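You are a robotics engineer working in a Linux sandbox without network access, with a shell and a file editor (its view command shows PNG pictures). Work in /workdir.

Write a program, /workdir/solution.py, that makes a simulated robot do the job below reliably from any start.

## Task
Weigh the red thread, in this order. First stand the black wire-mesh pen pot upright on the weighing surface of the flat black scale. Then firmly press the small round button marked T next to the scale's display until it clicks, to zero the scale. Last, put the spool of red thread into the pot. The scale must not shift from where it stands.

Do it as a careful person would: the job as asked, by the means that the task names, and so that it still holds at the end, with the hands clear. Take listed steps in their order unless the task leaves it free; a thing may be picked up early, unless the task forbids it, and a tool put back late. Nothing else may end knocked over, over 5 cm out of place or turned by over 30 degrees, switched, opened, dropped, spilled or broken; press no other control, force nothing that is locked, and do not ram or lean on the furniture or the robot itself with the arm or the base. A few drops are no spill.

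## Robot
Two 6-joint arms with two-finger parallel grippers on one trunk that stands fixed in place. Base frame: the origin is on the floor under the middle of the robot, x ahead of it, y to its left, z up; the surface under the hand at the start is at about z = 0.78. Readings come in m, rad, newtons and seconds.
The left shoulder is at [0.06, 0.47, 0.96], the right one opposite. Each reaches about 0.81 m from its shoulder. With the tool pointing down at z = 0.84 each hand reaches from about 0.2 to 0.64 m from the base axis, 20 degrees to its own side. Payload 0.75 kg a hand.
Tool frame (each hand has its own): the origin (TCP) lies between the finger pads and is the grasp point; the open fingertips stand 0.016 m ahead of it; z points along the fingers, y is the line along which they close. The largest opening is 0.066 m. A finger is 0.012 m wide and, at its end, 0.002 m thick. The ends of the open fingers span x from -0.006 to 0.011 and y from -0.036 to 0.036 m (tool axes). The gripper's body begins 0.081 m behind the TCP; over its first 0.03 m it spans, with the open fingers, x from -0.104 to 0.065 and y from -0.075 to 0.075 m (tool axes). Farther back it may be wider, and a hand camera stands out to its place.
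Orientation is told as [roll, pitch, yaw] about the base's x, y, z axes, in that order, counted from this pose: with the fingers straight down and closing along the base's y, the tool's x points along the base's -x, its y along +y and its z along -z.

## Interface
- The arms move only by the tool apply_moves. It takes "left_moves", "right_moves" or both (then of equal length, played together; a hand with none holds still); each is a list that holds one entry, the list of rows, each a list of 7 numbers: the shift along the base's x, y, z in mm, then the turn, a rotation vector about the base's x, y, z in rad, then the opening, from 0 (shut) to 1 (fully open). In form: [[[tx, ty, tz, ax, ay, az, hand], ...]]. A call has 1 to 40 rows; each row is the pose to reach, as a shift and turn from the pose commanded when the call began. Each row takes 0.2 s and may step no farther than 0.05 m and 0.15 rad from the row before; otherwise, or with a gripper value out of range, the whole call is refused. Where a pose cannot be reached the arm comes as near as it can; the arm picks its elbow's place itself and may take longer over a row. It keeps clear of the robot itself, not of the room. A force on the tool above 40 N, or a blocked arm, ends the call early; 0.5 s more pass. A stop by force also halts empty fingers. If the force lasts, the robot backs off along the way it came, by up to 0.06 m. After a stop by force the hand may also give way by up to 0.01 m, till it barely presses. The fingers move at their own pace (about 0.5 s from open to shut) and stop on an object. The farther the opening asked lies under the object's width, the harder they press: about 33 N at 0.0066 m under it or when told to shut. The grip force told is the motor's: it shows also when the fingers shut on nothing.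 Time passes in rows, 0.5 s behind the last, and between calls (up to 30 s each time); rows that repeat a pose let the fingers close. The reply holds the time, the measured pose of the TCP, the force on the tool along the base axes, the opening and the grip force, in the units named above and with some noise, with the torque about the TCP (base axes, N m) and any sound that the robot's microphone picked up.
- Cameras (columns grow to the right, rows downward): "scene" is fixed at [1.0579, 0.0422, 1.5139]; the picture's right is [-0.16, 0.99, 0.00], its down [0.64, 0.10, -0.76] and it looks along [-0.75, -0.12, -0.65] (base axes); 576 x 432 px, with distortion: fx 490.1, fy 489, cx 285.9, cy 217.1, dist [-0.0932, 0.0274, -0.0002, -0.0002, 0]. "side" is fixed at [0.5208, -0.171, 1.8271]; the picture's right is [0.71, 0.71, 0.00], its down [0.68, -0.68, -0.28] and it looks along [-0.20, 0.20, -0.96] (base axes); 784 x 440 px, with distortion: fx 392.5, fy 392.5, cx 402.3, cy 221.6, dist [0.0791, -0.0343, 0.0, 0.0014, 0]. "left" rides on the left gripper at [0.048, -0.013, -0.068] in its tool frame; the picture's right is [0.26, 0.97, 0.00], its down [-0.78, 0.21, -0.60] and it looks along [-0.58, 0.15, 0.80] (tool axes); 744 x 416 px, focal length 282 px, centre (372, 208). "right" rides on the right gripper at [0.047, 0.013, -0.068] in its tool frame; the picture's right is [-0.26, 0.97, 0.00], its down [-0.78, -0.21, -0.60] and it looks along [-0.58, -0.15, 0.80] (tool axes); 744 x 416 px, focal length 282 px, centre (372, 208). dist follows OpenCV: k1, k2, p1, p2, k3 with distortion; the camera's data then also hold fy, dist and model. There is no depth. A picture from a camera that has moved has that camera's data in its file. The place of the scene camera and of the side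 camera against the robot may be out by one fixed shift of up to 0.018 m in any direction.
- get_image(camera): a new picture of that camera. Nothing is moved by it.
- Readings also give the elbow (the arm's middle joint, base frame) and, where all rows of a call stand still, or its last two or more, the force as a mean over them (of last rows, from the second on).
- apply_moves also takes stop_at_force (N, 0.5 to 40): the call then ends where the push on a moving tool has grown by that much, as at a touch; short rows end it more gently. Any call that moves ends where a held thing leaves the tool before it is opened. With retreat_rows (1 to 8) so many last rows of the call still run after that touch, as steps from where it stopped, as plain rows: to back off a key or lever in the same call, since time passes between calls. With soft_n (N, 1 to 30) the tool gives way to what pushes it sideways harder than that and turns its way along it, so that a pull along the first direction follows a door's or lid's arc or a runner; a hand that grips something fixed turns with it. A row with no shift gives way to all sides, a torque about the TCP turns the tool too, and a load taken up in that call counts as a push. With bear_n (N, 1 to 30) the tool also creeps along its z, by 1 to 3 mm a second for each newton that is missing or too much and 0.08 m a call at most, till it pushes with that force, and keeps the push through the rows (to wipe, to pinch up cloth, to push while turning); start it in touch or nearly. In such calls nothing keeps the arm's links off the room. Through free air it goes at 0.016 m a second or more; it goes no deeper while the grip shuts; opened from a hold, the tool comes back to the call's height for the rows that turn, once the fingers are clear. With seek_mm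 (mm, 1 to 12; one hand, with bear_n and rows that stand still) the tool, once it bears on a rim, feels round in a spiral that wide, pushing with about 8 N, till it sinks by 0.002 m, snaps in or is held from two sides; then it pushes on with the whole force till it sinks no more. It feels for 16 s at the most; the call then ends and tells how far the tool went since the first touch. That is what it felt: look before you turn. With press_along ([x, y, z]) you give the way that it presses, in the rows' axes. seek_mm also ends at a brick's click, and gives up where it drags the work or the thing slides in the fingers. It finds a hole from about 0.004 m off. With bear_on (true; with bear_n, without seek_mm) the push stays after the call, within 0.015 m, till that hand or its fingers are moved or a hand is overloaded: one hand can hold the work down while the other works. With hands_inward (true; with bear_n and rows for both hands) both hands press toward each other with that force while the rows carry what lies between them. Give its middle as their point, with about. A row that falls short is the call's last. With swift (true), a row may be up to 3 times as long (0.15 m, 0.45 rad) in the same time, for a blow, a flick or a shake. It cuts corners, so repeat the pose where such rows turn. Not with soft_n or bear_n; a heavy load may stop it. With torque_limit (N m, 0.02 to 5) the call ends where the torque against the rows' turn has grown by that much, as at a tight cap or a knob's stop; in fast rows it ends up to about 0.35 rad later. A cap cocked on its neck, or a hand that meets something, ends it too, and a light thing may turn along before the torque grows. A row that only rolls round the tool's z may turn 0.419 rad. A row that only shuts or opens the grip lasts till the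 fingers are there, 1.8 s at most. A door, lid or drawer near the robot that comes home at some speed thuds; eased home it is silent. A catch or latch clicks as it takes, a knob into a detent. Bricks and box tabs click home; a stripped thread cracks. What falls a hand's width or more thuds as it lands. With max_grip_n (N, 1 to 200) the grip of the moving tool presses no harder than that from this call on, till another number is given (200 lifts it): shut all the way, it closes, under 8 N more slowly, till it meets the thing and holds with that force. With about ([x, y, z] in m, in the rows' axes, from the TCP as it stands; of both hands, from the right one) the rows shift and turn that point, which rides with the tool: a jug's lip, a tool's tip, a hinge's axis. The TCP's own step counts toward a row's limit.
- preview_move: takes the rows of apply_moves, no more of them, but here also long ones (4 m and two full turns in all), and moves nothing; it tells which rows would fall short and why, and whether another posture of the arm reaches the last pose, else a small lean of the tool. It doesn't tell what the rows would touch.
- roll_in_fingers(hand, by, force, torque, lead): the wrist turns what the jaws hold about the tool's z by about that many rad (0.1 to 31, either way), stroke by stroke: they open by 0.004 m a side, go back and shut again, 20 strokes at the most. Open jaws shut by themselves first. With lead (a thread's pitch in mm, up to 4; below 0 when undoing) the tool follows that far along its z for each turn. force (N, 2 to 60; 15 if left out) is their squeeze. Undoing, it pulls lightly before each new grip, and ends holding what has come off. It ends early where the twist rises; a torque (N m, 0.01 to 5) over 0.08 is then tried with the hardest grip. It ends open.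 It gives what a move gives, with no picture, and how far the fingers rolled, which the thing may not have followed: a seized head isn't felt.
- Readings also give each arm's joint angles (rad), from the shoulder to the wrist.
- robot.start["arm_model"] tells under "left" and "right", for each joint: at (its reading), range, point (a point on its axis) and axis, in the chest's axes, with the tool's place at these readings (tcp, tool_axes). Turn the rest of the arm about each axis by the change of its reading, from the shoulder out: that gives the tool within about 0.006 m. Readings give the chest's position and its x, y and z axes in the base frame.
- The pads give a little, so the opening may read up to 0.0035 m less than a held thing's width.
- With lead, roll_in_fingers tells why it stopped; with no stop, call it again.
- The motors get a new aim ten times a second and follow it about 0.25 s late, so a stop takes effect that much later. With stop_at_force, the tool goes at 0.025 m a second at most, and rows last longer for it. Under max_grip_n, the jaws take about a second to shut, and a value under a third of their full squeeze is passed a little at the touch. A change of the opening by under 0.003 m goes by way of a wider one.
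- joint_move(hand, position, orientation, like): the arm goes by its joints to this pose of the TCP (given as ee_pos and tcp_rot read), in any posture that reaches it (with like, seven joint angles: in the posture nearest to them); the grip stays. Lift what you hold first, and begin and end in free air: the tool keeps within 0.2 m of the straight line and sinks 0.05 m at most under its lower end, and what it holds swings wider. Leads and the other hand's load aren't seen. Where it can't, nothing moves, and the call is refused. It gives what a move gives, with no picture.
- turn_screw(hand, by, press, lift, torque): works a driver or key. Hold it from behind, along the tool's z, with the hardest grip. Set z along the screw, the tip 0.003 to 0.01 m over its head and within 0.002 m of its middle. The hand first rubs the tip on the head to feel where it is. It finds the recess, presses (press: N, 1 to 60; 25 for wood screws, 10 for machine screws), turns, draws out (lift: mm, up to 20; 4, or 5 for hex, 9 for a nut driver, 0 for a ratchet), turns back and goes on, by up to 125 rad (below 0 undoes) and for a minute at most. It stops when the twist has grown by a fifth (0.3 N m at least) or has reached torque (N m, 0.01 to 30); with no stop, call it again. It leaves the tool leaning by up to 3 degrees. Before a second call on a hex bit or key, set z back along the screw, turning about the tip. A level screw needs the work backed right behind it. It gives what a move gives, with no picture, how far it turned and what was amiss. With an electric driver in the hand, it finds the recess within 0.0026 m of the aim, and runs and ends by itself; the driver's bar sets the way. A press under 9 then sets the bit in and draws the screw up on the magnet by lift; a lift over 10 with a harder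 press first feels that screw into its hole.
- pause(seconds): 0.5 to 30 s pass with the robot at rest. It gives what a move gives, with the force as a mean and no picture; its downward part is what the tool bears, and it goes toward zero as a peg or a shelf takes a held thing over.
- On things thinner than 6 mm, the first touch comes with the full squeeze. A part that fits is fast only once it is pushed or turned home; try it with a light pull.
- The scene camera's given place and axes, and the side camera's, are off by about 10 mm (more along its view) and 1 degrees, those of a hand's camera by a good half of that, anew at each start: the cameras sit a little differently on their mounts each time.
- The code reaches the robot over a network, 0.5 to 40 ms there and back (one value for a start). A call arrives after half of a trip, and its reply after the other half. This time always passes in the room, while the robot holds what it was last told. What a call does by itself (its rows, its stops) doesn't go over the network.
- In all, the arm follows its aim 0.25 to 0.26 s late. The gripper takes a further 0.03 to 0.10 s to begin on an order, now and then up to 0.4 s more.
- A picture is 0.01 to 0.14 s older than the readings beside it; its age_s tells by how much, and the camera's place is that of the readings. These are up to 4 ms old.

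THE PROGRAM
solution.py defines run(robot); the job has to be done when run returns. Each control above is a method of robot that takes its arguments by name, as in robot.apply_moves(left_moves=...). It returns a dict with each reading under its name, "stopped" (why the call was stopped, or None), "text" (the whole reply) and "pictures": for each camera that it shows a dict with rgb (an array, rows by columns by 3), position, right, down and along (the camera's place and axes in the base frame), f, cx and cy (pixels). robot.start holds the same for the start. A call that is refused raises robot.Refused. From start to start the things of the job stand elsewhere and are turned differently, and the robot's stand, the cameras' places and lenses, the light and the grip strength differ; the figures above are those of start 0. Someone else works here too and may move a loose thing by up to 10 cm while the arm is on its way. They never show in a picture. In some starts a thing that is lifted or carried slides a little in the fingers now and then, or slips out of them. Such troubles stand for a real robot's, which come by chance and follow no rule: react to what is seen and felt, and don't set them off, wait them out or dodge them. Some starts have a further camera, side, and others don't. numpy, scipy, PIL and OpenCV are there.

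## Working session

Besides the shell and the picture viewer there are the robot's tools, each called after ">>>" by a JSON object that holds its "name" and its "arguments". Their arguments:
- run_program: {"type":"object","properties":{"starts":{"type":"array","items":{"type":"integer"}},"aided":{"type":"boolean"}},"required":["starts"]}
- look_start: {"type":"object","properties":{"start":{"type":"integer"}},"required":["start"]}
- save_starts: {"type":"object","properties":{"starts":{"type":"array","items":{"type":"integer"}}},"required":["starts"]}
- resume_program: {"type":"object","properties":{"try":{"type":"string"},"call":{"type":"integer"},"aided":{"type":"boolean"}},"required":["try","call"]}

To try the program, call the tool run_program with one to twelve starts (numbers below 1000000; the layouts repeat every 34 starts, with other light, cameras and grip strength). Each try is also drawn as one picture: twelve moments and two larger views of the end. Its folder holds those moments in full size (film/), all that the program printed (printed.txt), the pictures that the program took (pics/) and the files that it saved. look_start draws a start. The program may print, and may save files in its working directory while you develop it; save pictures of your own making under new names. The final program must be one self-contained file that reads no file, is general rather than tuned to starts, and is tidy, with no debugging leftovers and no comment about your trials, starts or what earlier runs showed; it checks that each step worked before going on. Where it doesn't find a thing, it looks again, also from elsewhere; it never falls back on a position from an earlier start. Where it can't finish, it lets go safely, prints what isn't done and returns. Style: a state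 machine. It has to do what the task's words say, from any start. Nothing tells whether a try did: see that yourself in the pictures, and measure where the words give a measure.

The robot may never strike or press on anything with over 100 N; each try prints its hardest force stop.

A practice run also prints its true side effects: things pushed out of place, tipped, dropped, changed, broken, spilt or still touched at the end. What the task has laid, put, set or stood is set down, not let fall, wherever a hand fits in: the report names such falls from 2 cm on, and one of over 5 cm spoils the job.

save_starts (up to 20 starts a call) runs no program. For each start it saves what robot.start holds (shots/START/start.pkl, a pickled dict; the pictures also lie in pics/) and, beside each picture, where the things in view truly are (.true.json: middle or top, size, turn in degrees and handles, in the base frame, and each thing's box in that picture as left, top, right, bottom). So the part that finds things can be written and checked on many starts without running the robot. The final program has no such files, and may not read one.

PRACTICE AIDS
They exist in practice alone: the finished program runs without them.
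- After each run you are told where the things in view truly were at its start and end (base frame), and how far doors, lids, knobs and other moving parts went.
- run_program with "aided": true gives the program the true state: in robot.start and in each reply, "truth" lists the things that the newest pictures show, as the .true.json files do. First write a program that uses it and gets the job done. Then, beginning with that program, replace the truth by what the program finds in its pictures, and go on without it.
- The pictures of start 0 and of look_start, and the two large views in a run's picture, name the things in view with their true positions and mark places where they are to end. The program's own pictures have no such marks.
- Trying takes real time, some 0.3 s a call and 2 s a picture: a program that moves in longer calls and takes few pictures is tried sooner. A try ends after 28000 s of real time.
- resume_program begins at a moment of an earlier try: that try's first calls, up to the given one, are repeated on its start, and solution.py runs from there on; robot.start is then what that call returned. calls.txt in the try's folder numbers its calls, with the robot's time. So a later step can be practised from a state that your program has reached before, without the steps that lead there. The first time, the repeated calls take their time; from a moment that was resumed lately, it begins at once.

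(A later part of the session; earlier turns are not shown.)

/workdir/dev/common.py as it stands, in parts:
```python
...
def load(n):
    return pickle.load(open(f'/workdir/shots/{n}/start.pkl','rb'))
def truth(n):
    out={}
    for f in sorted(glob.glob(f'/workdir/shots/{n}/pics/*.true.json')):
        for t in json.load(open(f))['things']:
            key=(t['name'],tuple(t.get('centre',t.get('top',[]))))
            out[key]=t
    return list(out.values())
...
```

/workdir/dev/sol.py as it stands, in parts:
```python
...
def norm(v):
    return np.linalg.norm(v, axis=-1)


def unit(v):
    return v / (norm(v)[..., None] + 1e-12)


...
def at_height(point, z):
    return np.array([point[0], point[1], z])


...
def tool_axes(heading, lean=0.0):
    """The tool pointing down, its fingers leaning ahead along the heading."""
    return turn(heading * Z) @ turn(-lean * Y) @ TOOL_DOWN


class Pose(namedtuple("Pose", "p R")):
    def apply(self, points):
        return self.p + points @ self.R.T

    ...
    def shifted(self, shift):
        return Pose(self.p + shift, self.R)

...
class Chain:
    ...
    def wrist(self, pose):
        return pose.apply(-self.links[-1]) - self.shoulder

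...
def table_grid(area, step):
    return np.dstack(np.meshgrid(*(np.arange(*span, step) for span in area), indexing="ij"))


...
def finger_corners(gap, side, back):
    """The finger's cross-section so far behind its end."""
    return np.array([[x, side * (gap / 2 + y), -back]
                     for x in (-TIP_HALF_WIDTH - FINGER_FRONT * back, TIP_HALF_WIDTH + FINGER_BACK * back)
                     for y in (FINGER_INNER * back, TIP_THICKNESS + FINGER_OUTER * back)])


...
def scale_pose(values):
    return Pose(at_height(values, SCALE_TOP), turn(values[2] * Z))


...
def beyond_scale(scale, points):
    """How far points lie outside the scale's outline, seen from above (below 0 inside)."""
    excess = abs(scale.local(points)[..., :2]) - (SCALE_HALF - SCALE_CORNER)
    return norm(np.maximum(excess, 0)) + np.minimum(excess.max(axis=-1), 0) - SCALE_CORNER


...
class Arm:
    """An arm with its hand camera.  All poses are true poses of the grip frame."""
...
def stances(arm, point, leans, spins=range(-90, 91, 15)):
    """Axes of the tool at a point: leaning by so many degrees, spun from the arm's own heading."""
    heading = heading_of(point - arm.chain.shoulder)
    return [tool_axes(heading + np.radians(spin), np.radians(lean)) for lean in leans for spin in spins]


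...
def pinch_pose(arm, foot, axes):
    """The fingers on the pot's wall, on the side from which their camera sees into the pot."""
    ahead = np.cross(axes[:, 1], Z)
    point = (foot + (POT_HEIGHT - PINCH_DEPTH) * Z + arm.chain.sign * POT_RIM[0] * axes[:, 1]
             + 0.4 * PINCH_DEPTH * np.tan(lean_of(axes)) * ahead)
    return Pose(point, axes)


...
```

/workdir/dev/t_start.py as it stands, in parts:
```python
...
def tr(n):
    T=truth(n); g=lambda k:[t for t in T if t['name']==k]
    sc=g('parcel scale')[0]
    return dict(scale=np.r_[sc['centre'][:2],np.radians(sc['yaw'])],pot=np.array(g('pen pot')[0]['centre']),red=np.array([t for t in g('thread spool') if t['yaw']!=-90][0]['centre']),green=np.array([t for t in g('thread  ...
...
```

View /workdir/view/a.png

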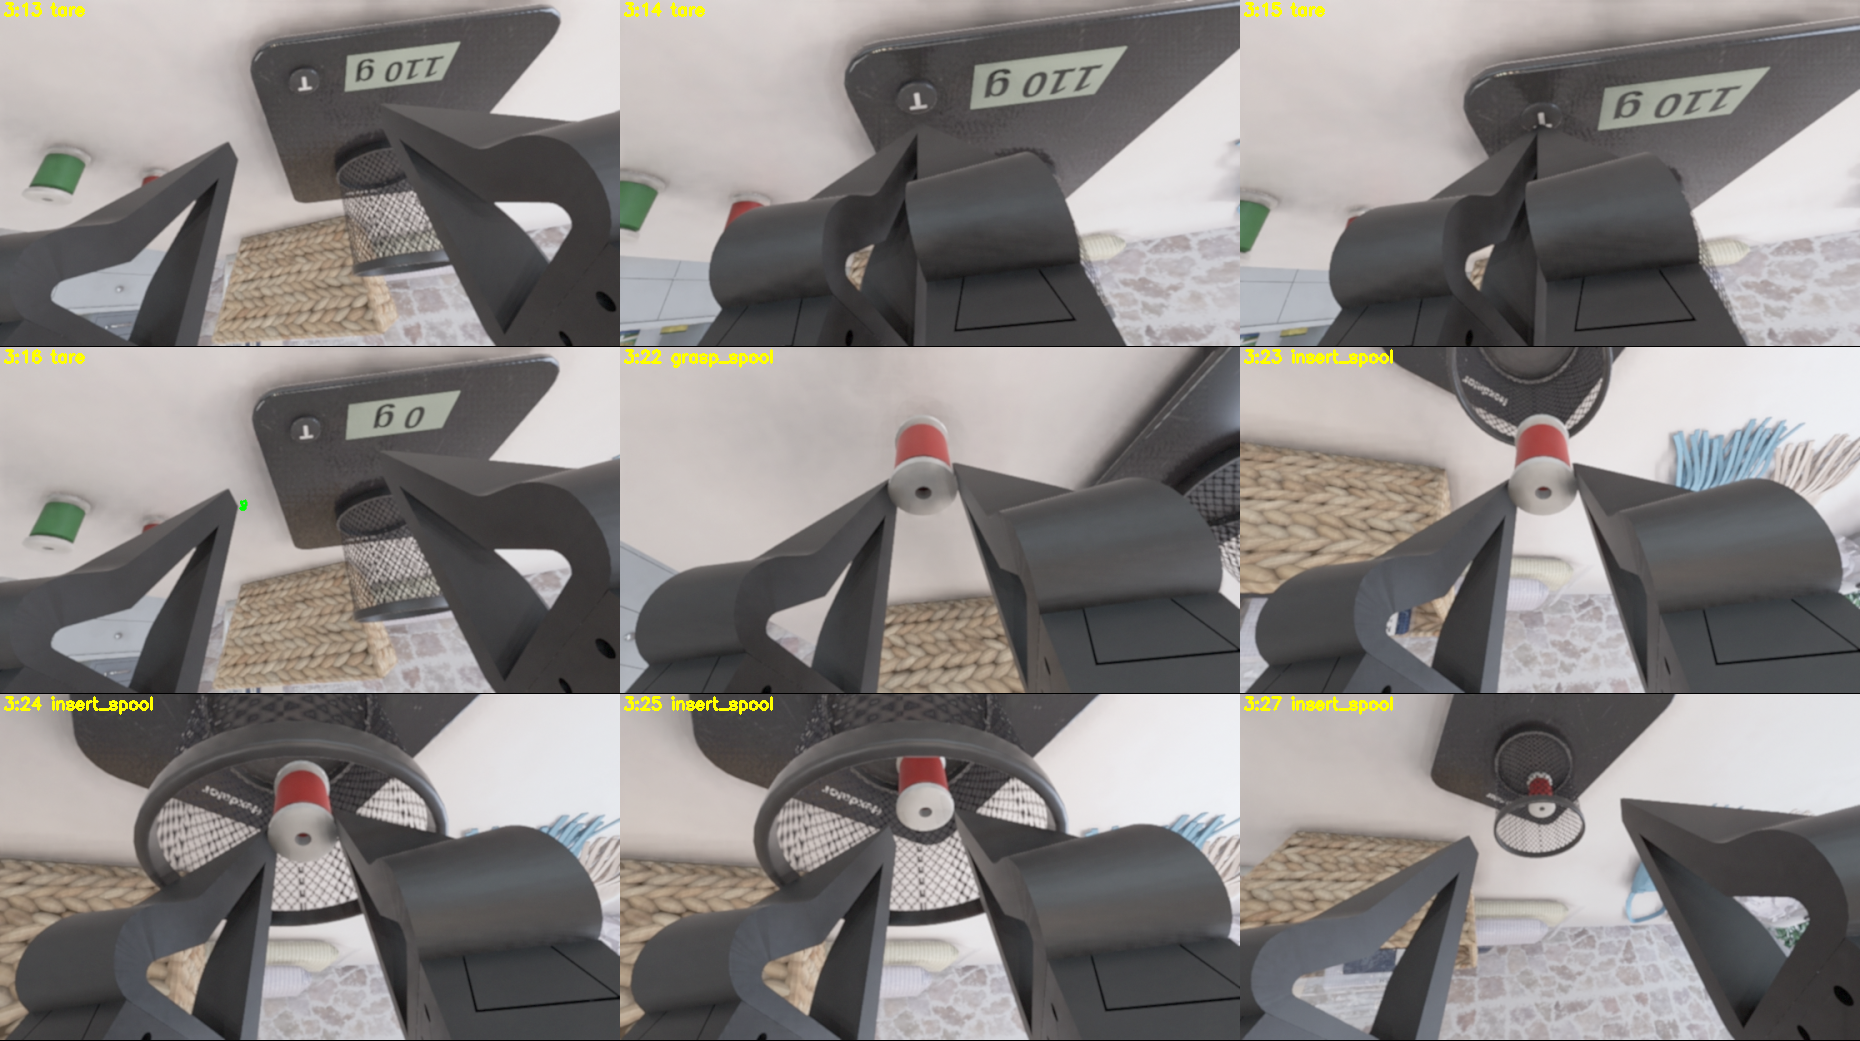

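View /workdir/view/b.png

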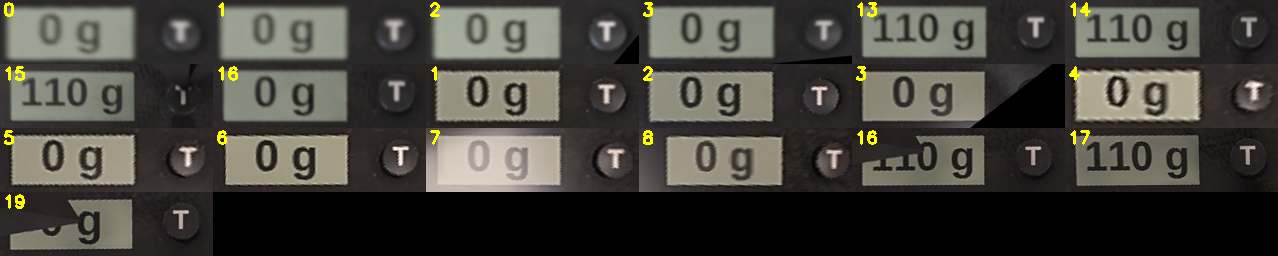

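```bash
cd /workdir/dev; sed -n '/== grasp_spool/,$p' ../runs/006_start16/trace.txt | sed "s/{'stops so far[^}]*}//" | cut -c1-170 | sed -n '10,30p'; cat > t_pinch.py <<'E'
from common import *
import sol as S
def finger(side):
    pts=[]
    for b in np.arange(0,.075,.001):
        c=S.finger_corners(0,side,b)
        for t in np.linspace(0,1,15): pts+=[c[0]*(1-t)+c[2]*t,c[1]*(1-t)+c[3]*t]
    return np.array(pts)
for depth in(.02,.026,.032):
  for lean in(10,20,30,40,45,50,55):
    R=S.tool_axes(0,np.radians(lean)); I=finger(-1)@R.T; O=finger(1)@R.T
    I=I[I[:,2]<depth]; O=O[O[:,2]<depth]; res=[]
    for a in np.arange(0,.04,.001):
        xi=I[:,0]+a; xo=O[:,0]+a
        if abs(xi).max()>=.036: continue
        yi=(np.sqrt(.036**2-xi**2)-I[:,1]).min()   # inner finger's tip y at most
        yo=(np.sqrt(np.maximum(.040**2-xo**2,0))-O[:,1]).max()
        ylow=(-np.sqrt(.036**2-xi**2)-I[:,1]).max()
        res.append((yo-yi,a,yi,yo,yi-ylow))
    print(depth,lean,np.round(1000*np.array(min(res)),1) if res else None, 'a/(d tan)=%.2f'%(min(res)[1]/depth/np.tan(np.radians(lean))) if res else '')
E
python3 t_pinch.py
```

```text
  #90 r n6 d[4.6, -2.7, -21.9] g0.76  F [2.37, 1.6, 6.06] gap 0.0497  at [430.8, -304.0, 816.6] err [0.6, -1.6, -0.5] w0.381
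  #91 r n3 d[0.7, 4.2, 8.5] g0.76  F [3.46, 0.79, -2.34] gap 0.0497  at [428.9, -300.8, 816.5] err [-1.3, 1.5, -0.6] w0.381
  #92 r n3 d[3.8, -3.2, 6.6] g0.76  F [12.6, 5.79, -5.25] gap 0.0497  at [432.0, -304.5, 817.7] err [1.7, -2.1, 0.6] w0.380
  #93 r n3 d[-3.2, 4.9, -8.8] g0.76  F [-7.85, -3.42, -0.94] gap 0.0497  at [427.7, -300.7, 817.3] err [-2.6, 1.7, 0.2] w0.380
  look 23 #94 pen[423.0, -84.0, 847.0]/t0 red[433.0, -301.0, 801.0]/t0
   find_spools 0 ([430.4, -302.2, 803.3], 'tilt 0.0') 0.93/36.04
  #95 r n5 d[0.0, 0.0, 0.0] g0.00  F [-9.05, -4.22, 0.76] gap 0.0265  at [428.4, -300.3, 817.8]
  look 24 #96 pen[423.0, -84.0, 847.0]/t0 red[432.0, -298.0, 802.0]/t0
  #97 r n6 d[2.3, 1.9, 42.0] g0.00  F [-1.59, -0.75, -10.4] gap 0.0265  at [429.2, -300.2, 846.7] err [0.8, 0.1, -1.1] w0.387
  look 25 #98 pen[423.0, -84.0, 847.0]/t0 red[434.0, -298.0, 831.0]/t0
== insert_spool #98 cpu 19 pen[423.0, -84.0, 847.0]/t0 red[434.0, -298.0, 831.0]/t0
  #99 r n23 d[-19.1, 211.1, 93.4] g0.00  F [-18.02, -18.27, -6.86] gap 0.0265  at [416.9, -92.5, 950.5] err [-0.0, -1.9, -0.5] w0.563
  look 26 #100 pen[423.0, -84.0, 847.0]/t0 red[419.0, -92.0, 934.0]/t10
  #101 r n3 d[-0.8, 0.5, -16.0] g0.00  F [4.21, 3.7, 6.29] gap 0.0265  at [416.5, -89.8, 937.4] err [-0.4, 0.8, -1.6] w0.560
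  #102 r n11 d[2.4, -1.4, -67.4] g0.00  F [2.2, 3.0, 5.53] gap 0.0265  at [416.6, -90.2, 871.5] err [-0.3, 0.4, 1.5] w0.539
  #103 r n6 d[1.6, -1.2, -13.4] g0.00  F [4.01, 4.54, 5.82] gap 0.0265  at [417.0, -90.6, 857.6] err [0.1, 0.0, -0.4] w0.537
  look 27 #104 pen[423.0, -85.0, 847.0]/t0 red[420.0, -90.0, 842.0]/t10
   scale 0.82/0.30 [394.0, -71.5] [1.5, 0.4, 0.2, -4.1, -0.4, -1.5, 252.9] mount 0.99
  #105 r n5 d[0.0, 0.0, 0.0] g0.48  F [-3.76, -3.14, 5.8] gap 0.0287  at [416.7, -92.3, 857.7]
  look 28 #106 pen[422.0, -86.0, 847.0]/t0 red[414.0, -96.0, 823.0]/t0
   scale 0.87/0.32 [393.6, -72.1] [1.5, 0.3, 0.4, -4.1, -0.5, -1.4, 252.9] mount 0.99
0.02 10 [ 4.3  0.  35.7 40.  58.5] a/(d tan)=0.00
0.02 20 [ 4.8  3.  35.2 40.  56.1] a/(d tan)=0.41
0.02 30 [ 5.7  7.  34.2 39.9 51.8] a/(d tan)=0.61
0.02 40 [ 6.9 12.  32.4 39.3 44.8] a/(d tan)=0.72
0.02 45 [ 8.4 15.  30.6 38.9 37.6] a/(d tan)=0.75
0.02 50 [10.8 20.  27.6 38.4 28.7] a/(d tan)=0.84
0.02 55 [16.2 26.  21.6 37.8 11.1] a/(d tan)=0.91
0.026 10 [ 4.5  1.  35.5 40.  54.8] a/(d tan)=0.22
0.026 20 [ 5.3  5.  34.7 40.  51.8] a/(d tan)=0.53
0.026 30 [ 6.5  9.  33.2 39.7 45.4] a/(d tan)=0.60
0.026 40 [ 8.7 16.  30.1 38.8 35.1] a/(d tan)=0.73
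0.026 45 [11.1 20.  27.3 38.4 26.4] a/(d tan)=0.77
0.026 50 [16.6 26.  21.1 37.7 10. ] a/(d tan)=0.84
0.026 55 None 
0.032 10 [ 4.7  2.  35.3 40.  51.5] a/(d tan)=0.35
0.032 20 [ 5.7  6.  34.2 40.  46.9] a/(d tan)=0.52
0.032 30 [ 7.2 12.  32.1 39.3 39.2] a/(d tan)=0.65
0.032 40 [11.3 20.  27.1 38.3 24.9] a/(d tan)=0.74
0.032 45 [15.9 25.  21.9 37.8  9.5] a/(d tan)=0.78
0.032 50 None 
0.032 55 None 
```

```bash
cd /workdir/dev; grep -h stopped ../runs/006_start16/trace.txt | cut -c1-700; python3 - <<'E'
from common import *
for n in range(34):
    for t in truth(n):
        if 'basket' in t['name']: print(n,{k:t[k] for k in t if k not in('name','box')})
L=pickle.load(open('/workdir/runs/006_start3/log.pkl','rb'))
E
cat > t_route.py <<'E'
from common import *
import sol as S, time
from t_start import tr
class R: pass
def lim(arm,foot,w):
    for lean in range(0,61,5):
        P=[S.pinch_pose(arm,foot,a).shifted(.02*S.Z) for a in S.stances(arm,foot,[lean],range(-50,51,10))]
        if min(S.norm(arm.chain.wrist(p)) for p in P)<w: return lean
    return 99
for n in range(34):
    r=R(); r.start=load(n); T=tr(n); A=[S.Arm(r,h) for h in('right','left')]
    sc=S.scale_pose(T['scale']); pan=sc.apply(S.PAN); pot=S.at_height(T['pot'],.78)
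    off=lambda a:pan+.015*S.unit(S.at_height(a.chain.shoulder,pan[2])-pan)
    d=[max(lim(a,pot,.567),lim(a,off(a),.567)) for a in A]
    G=S.table_grid(((.38,.55),(-.15,.25)),.01).reshape(-1,2); G=np.c_[G,np.full(len(G),.78)]; G=G[S.beyond_scale(sc,G)>.06]
    c=np.max([S.norm(G[:,:2]-a.chain.shoulder[:2]) for a in A],0); g=G[c.argmin()]
    if min(d)>=35: print(n,'direct',d,'relay',g[:2],max(lim(A[1],pot,.567),lim(A[1],g,.567)),max(lim(A[0],g,.567),lim(A[0],off(A[0]),.567)))
E
python3 t_route.py
```

```text
  #52 l n8 d[-1.4, 3.3, -17.0] g0.00  F [-1.3, 2.4, 0.2] gap 0.0025 {'stopped': 'stopped in row 5 (left hand): the force on the tool passed its limit at 40 N (the readings are from after the stop); the commanded pose is now the measured one', 'stops so far': '1, the hardest at 40 N', 'stopped in row 5 (left hand)': 'the force on the tool passed its limit at 40 N (the readings are from after the stop); the commanded pose is now the measured one'} at [378.9, -96.8, 891.2] err [3.0, -3.8, 18.1] w0.543
3 {'centre': [0.778, -0.437, 0.867], 'size': [0.283, 0.216, 0.173], 'yaw': -92.0, 'tilt': 0, 'foot_top_z': [0.78, 0.953]}
0 direct [99, 45] relay [0.38 0.04] 0 15
1 direct [60, 99] relay [0.38 0.  ] 0 0
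2 direct [99, 40] relay [0.38 0.09] 0 30
5 direct [50, 40] relay [0.38 0.06] 0 20
8 direct [40, 50] relay [0.38 0.  ] 0 0
9 direct [60, 99] relay [0.38 0.  ] 0 0
12 direct [60, 50] relay [0.38 0.  ] 0 0
13 direct [45, 35] relay [0.38 0.06] 0 20
14 direct [45, 99] relay [0.38 0.  ] 0 0
15 direct [99, 40] relay [0.38 0.03] 0 10
21 direct [99, 35] relay [0.38 0.05] 0 15
22 direct [35, 35] relay [0.38 0.05] 5 15
23 direct [99, 55] relay [0.38 0.  ] 0 0
25 direct [99, 40] relay [0.38 0.03] 0 10
27 direct [35, 50] relay [0.38 0.  ] 0 0
28 direct [99, 55] relay [0.38 0.  ] 0 0
29 direct [50, 35] relay [0.38 0.06] 0 20
30 direct [55, 99] relay [0.38 0.  ] 5 25
31 direct [99, 55] relay [0.38 0.  ] 0 0
33 direct [35, 40] relay [0.38 0.03] 5 10
```

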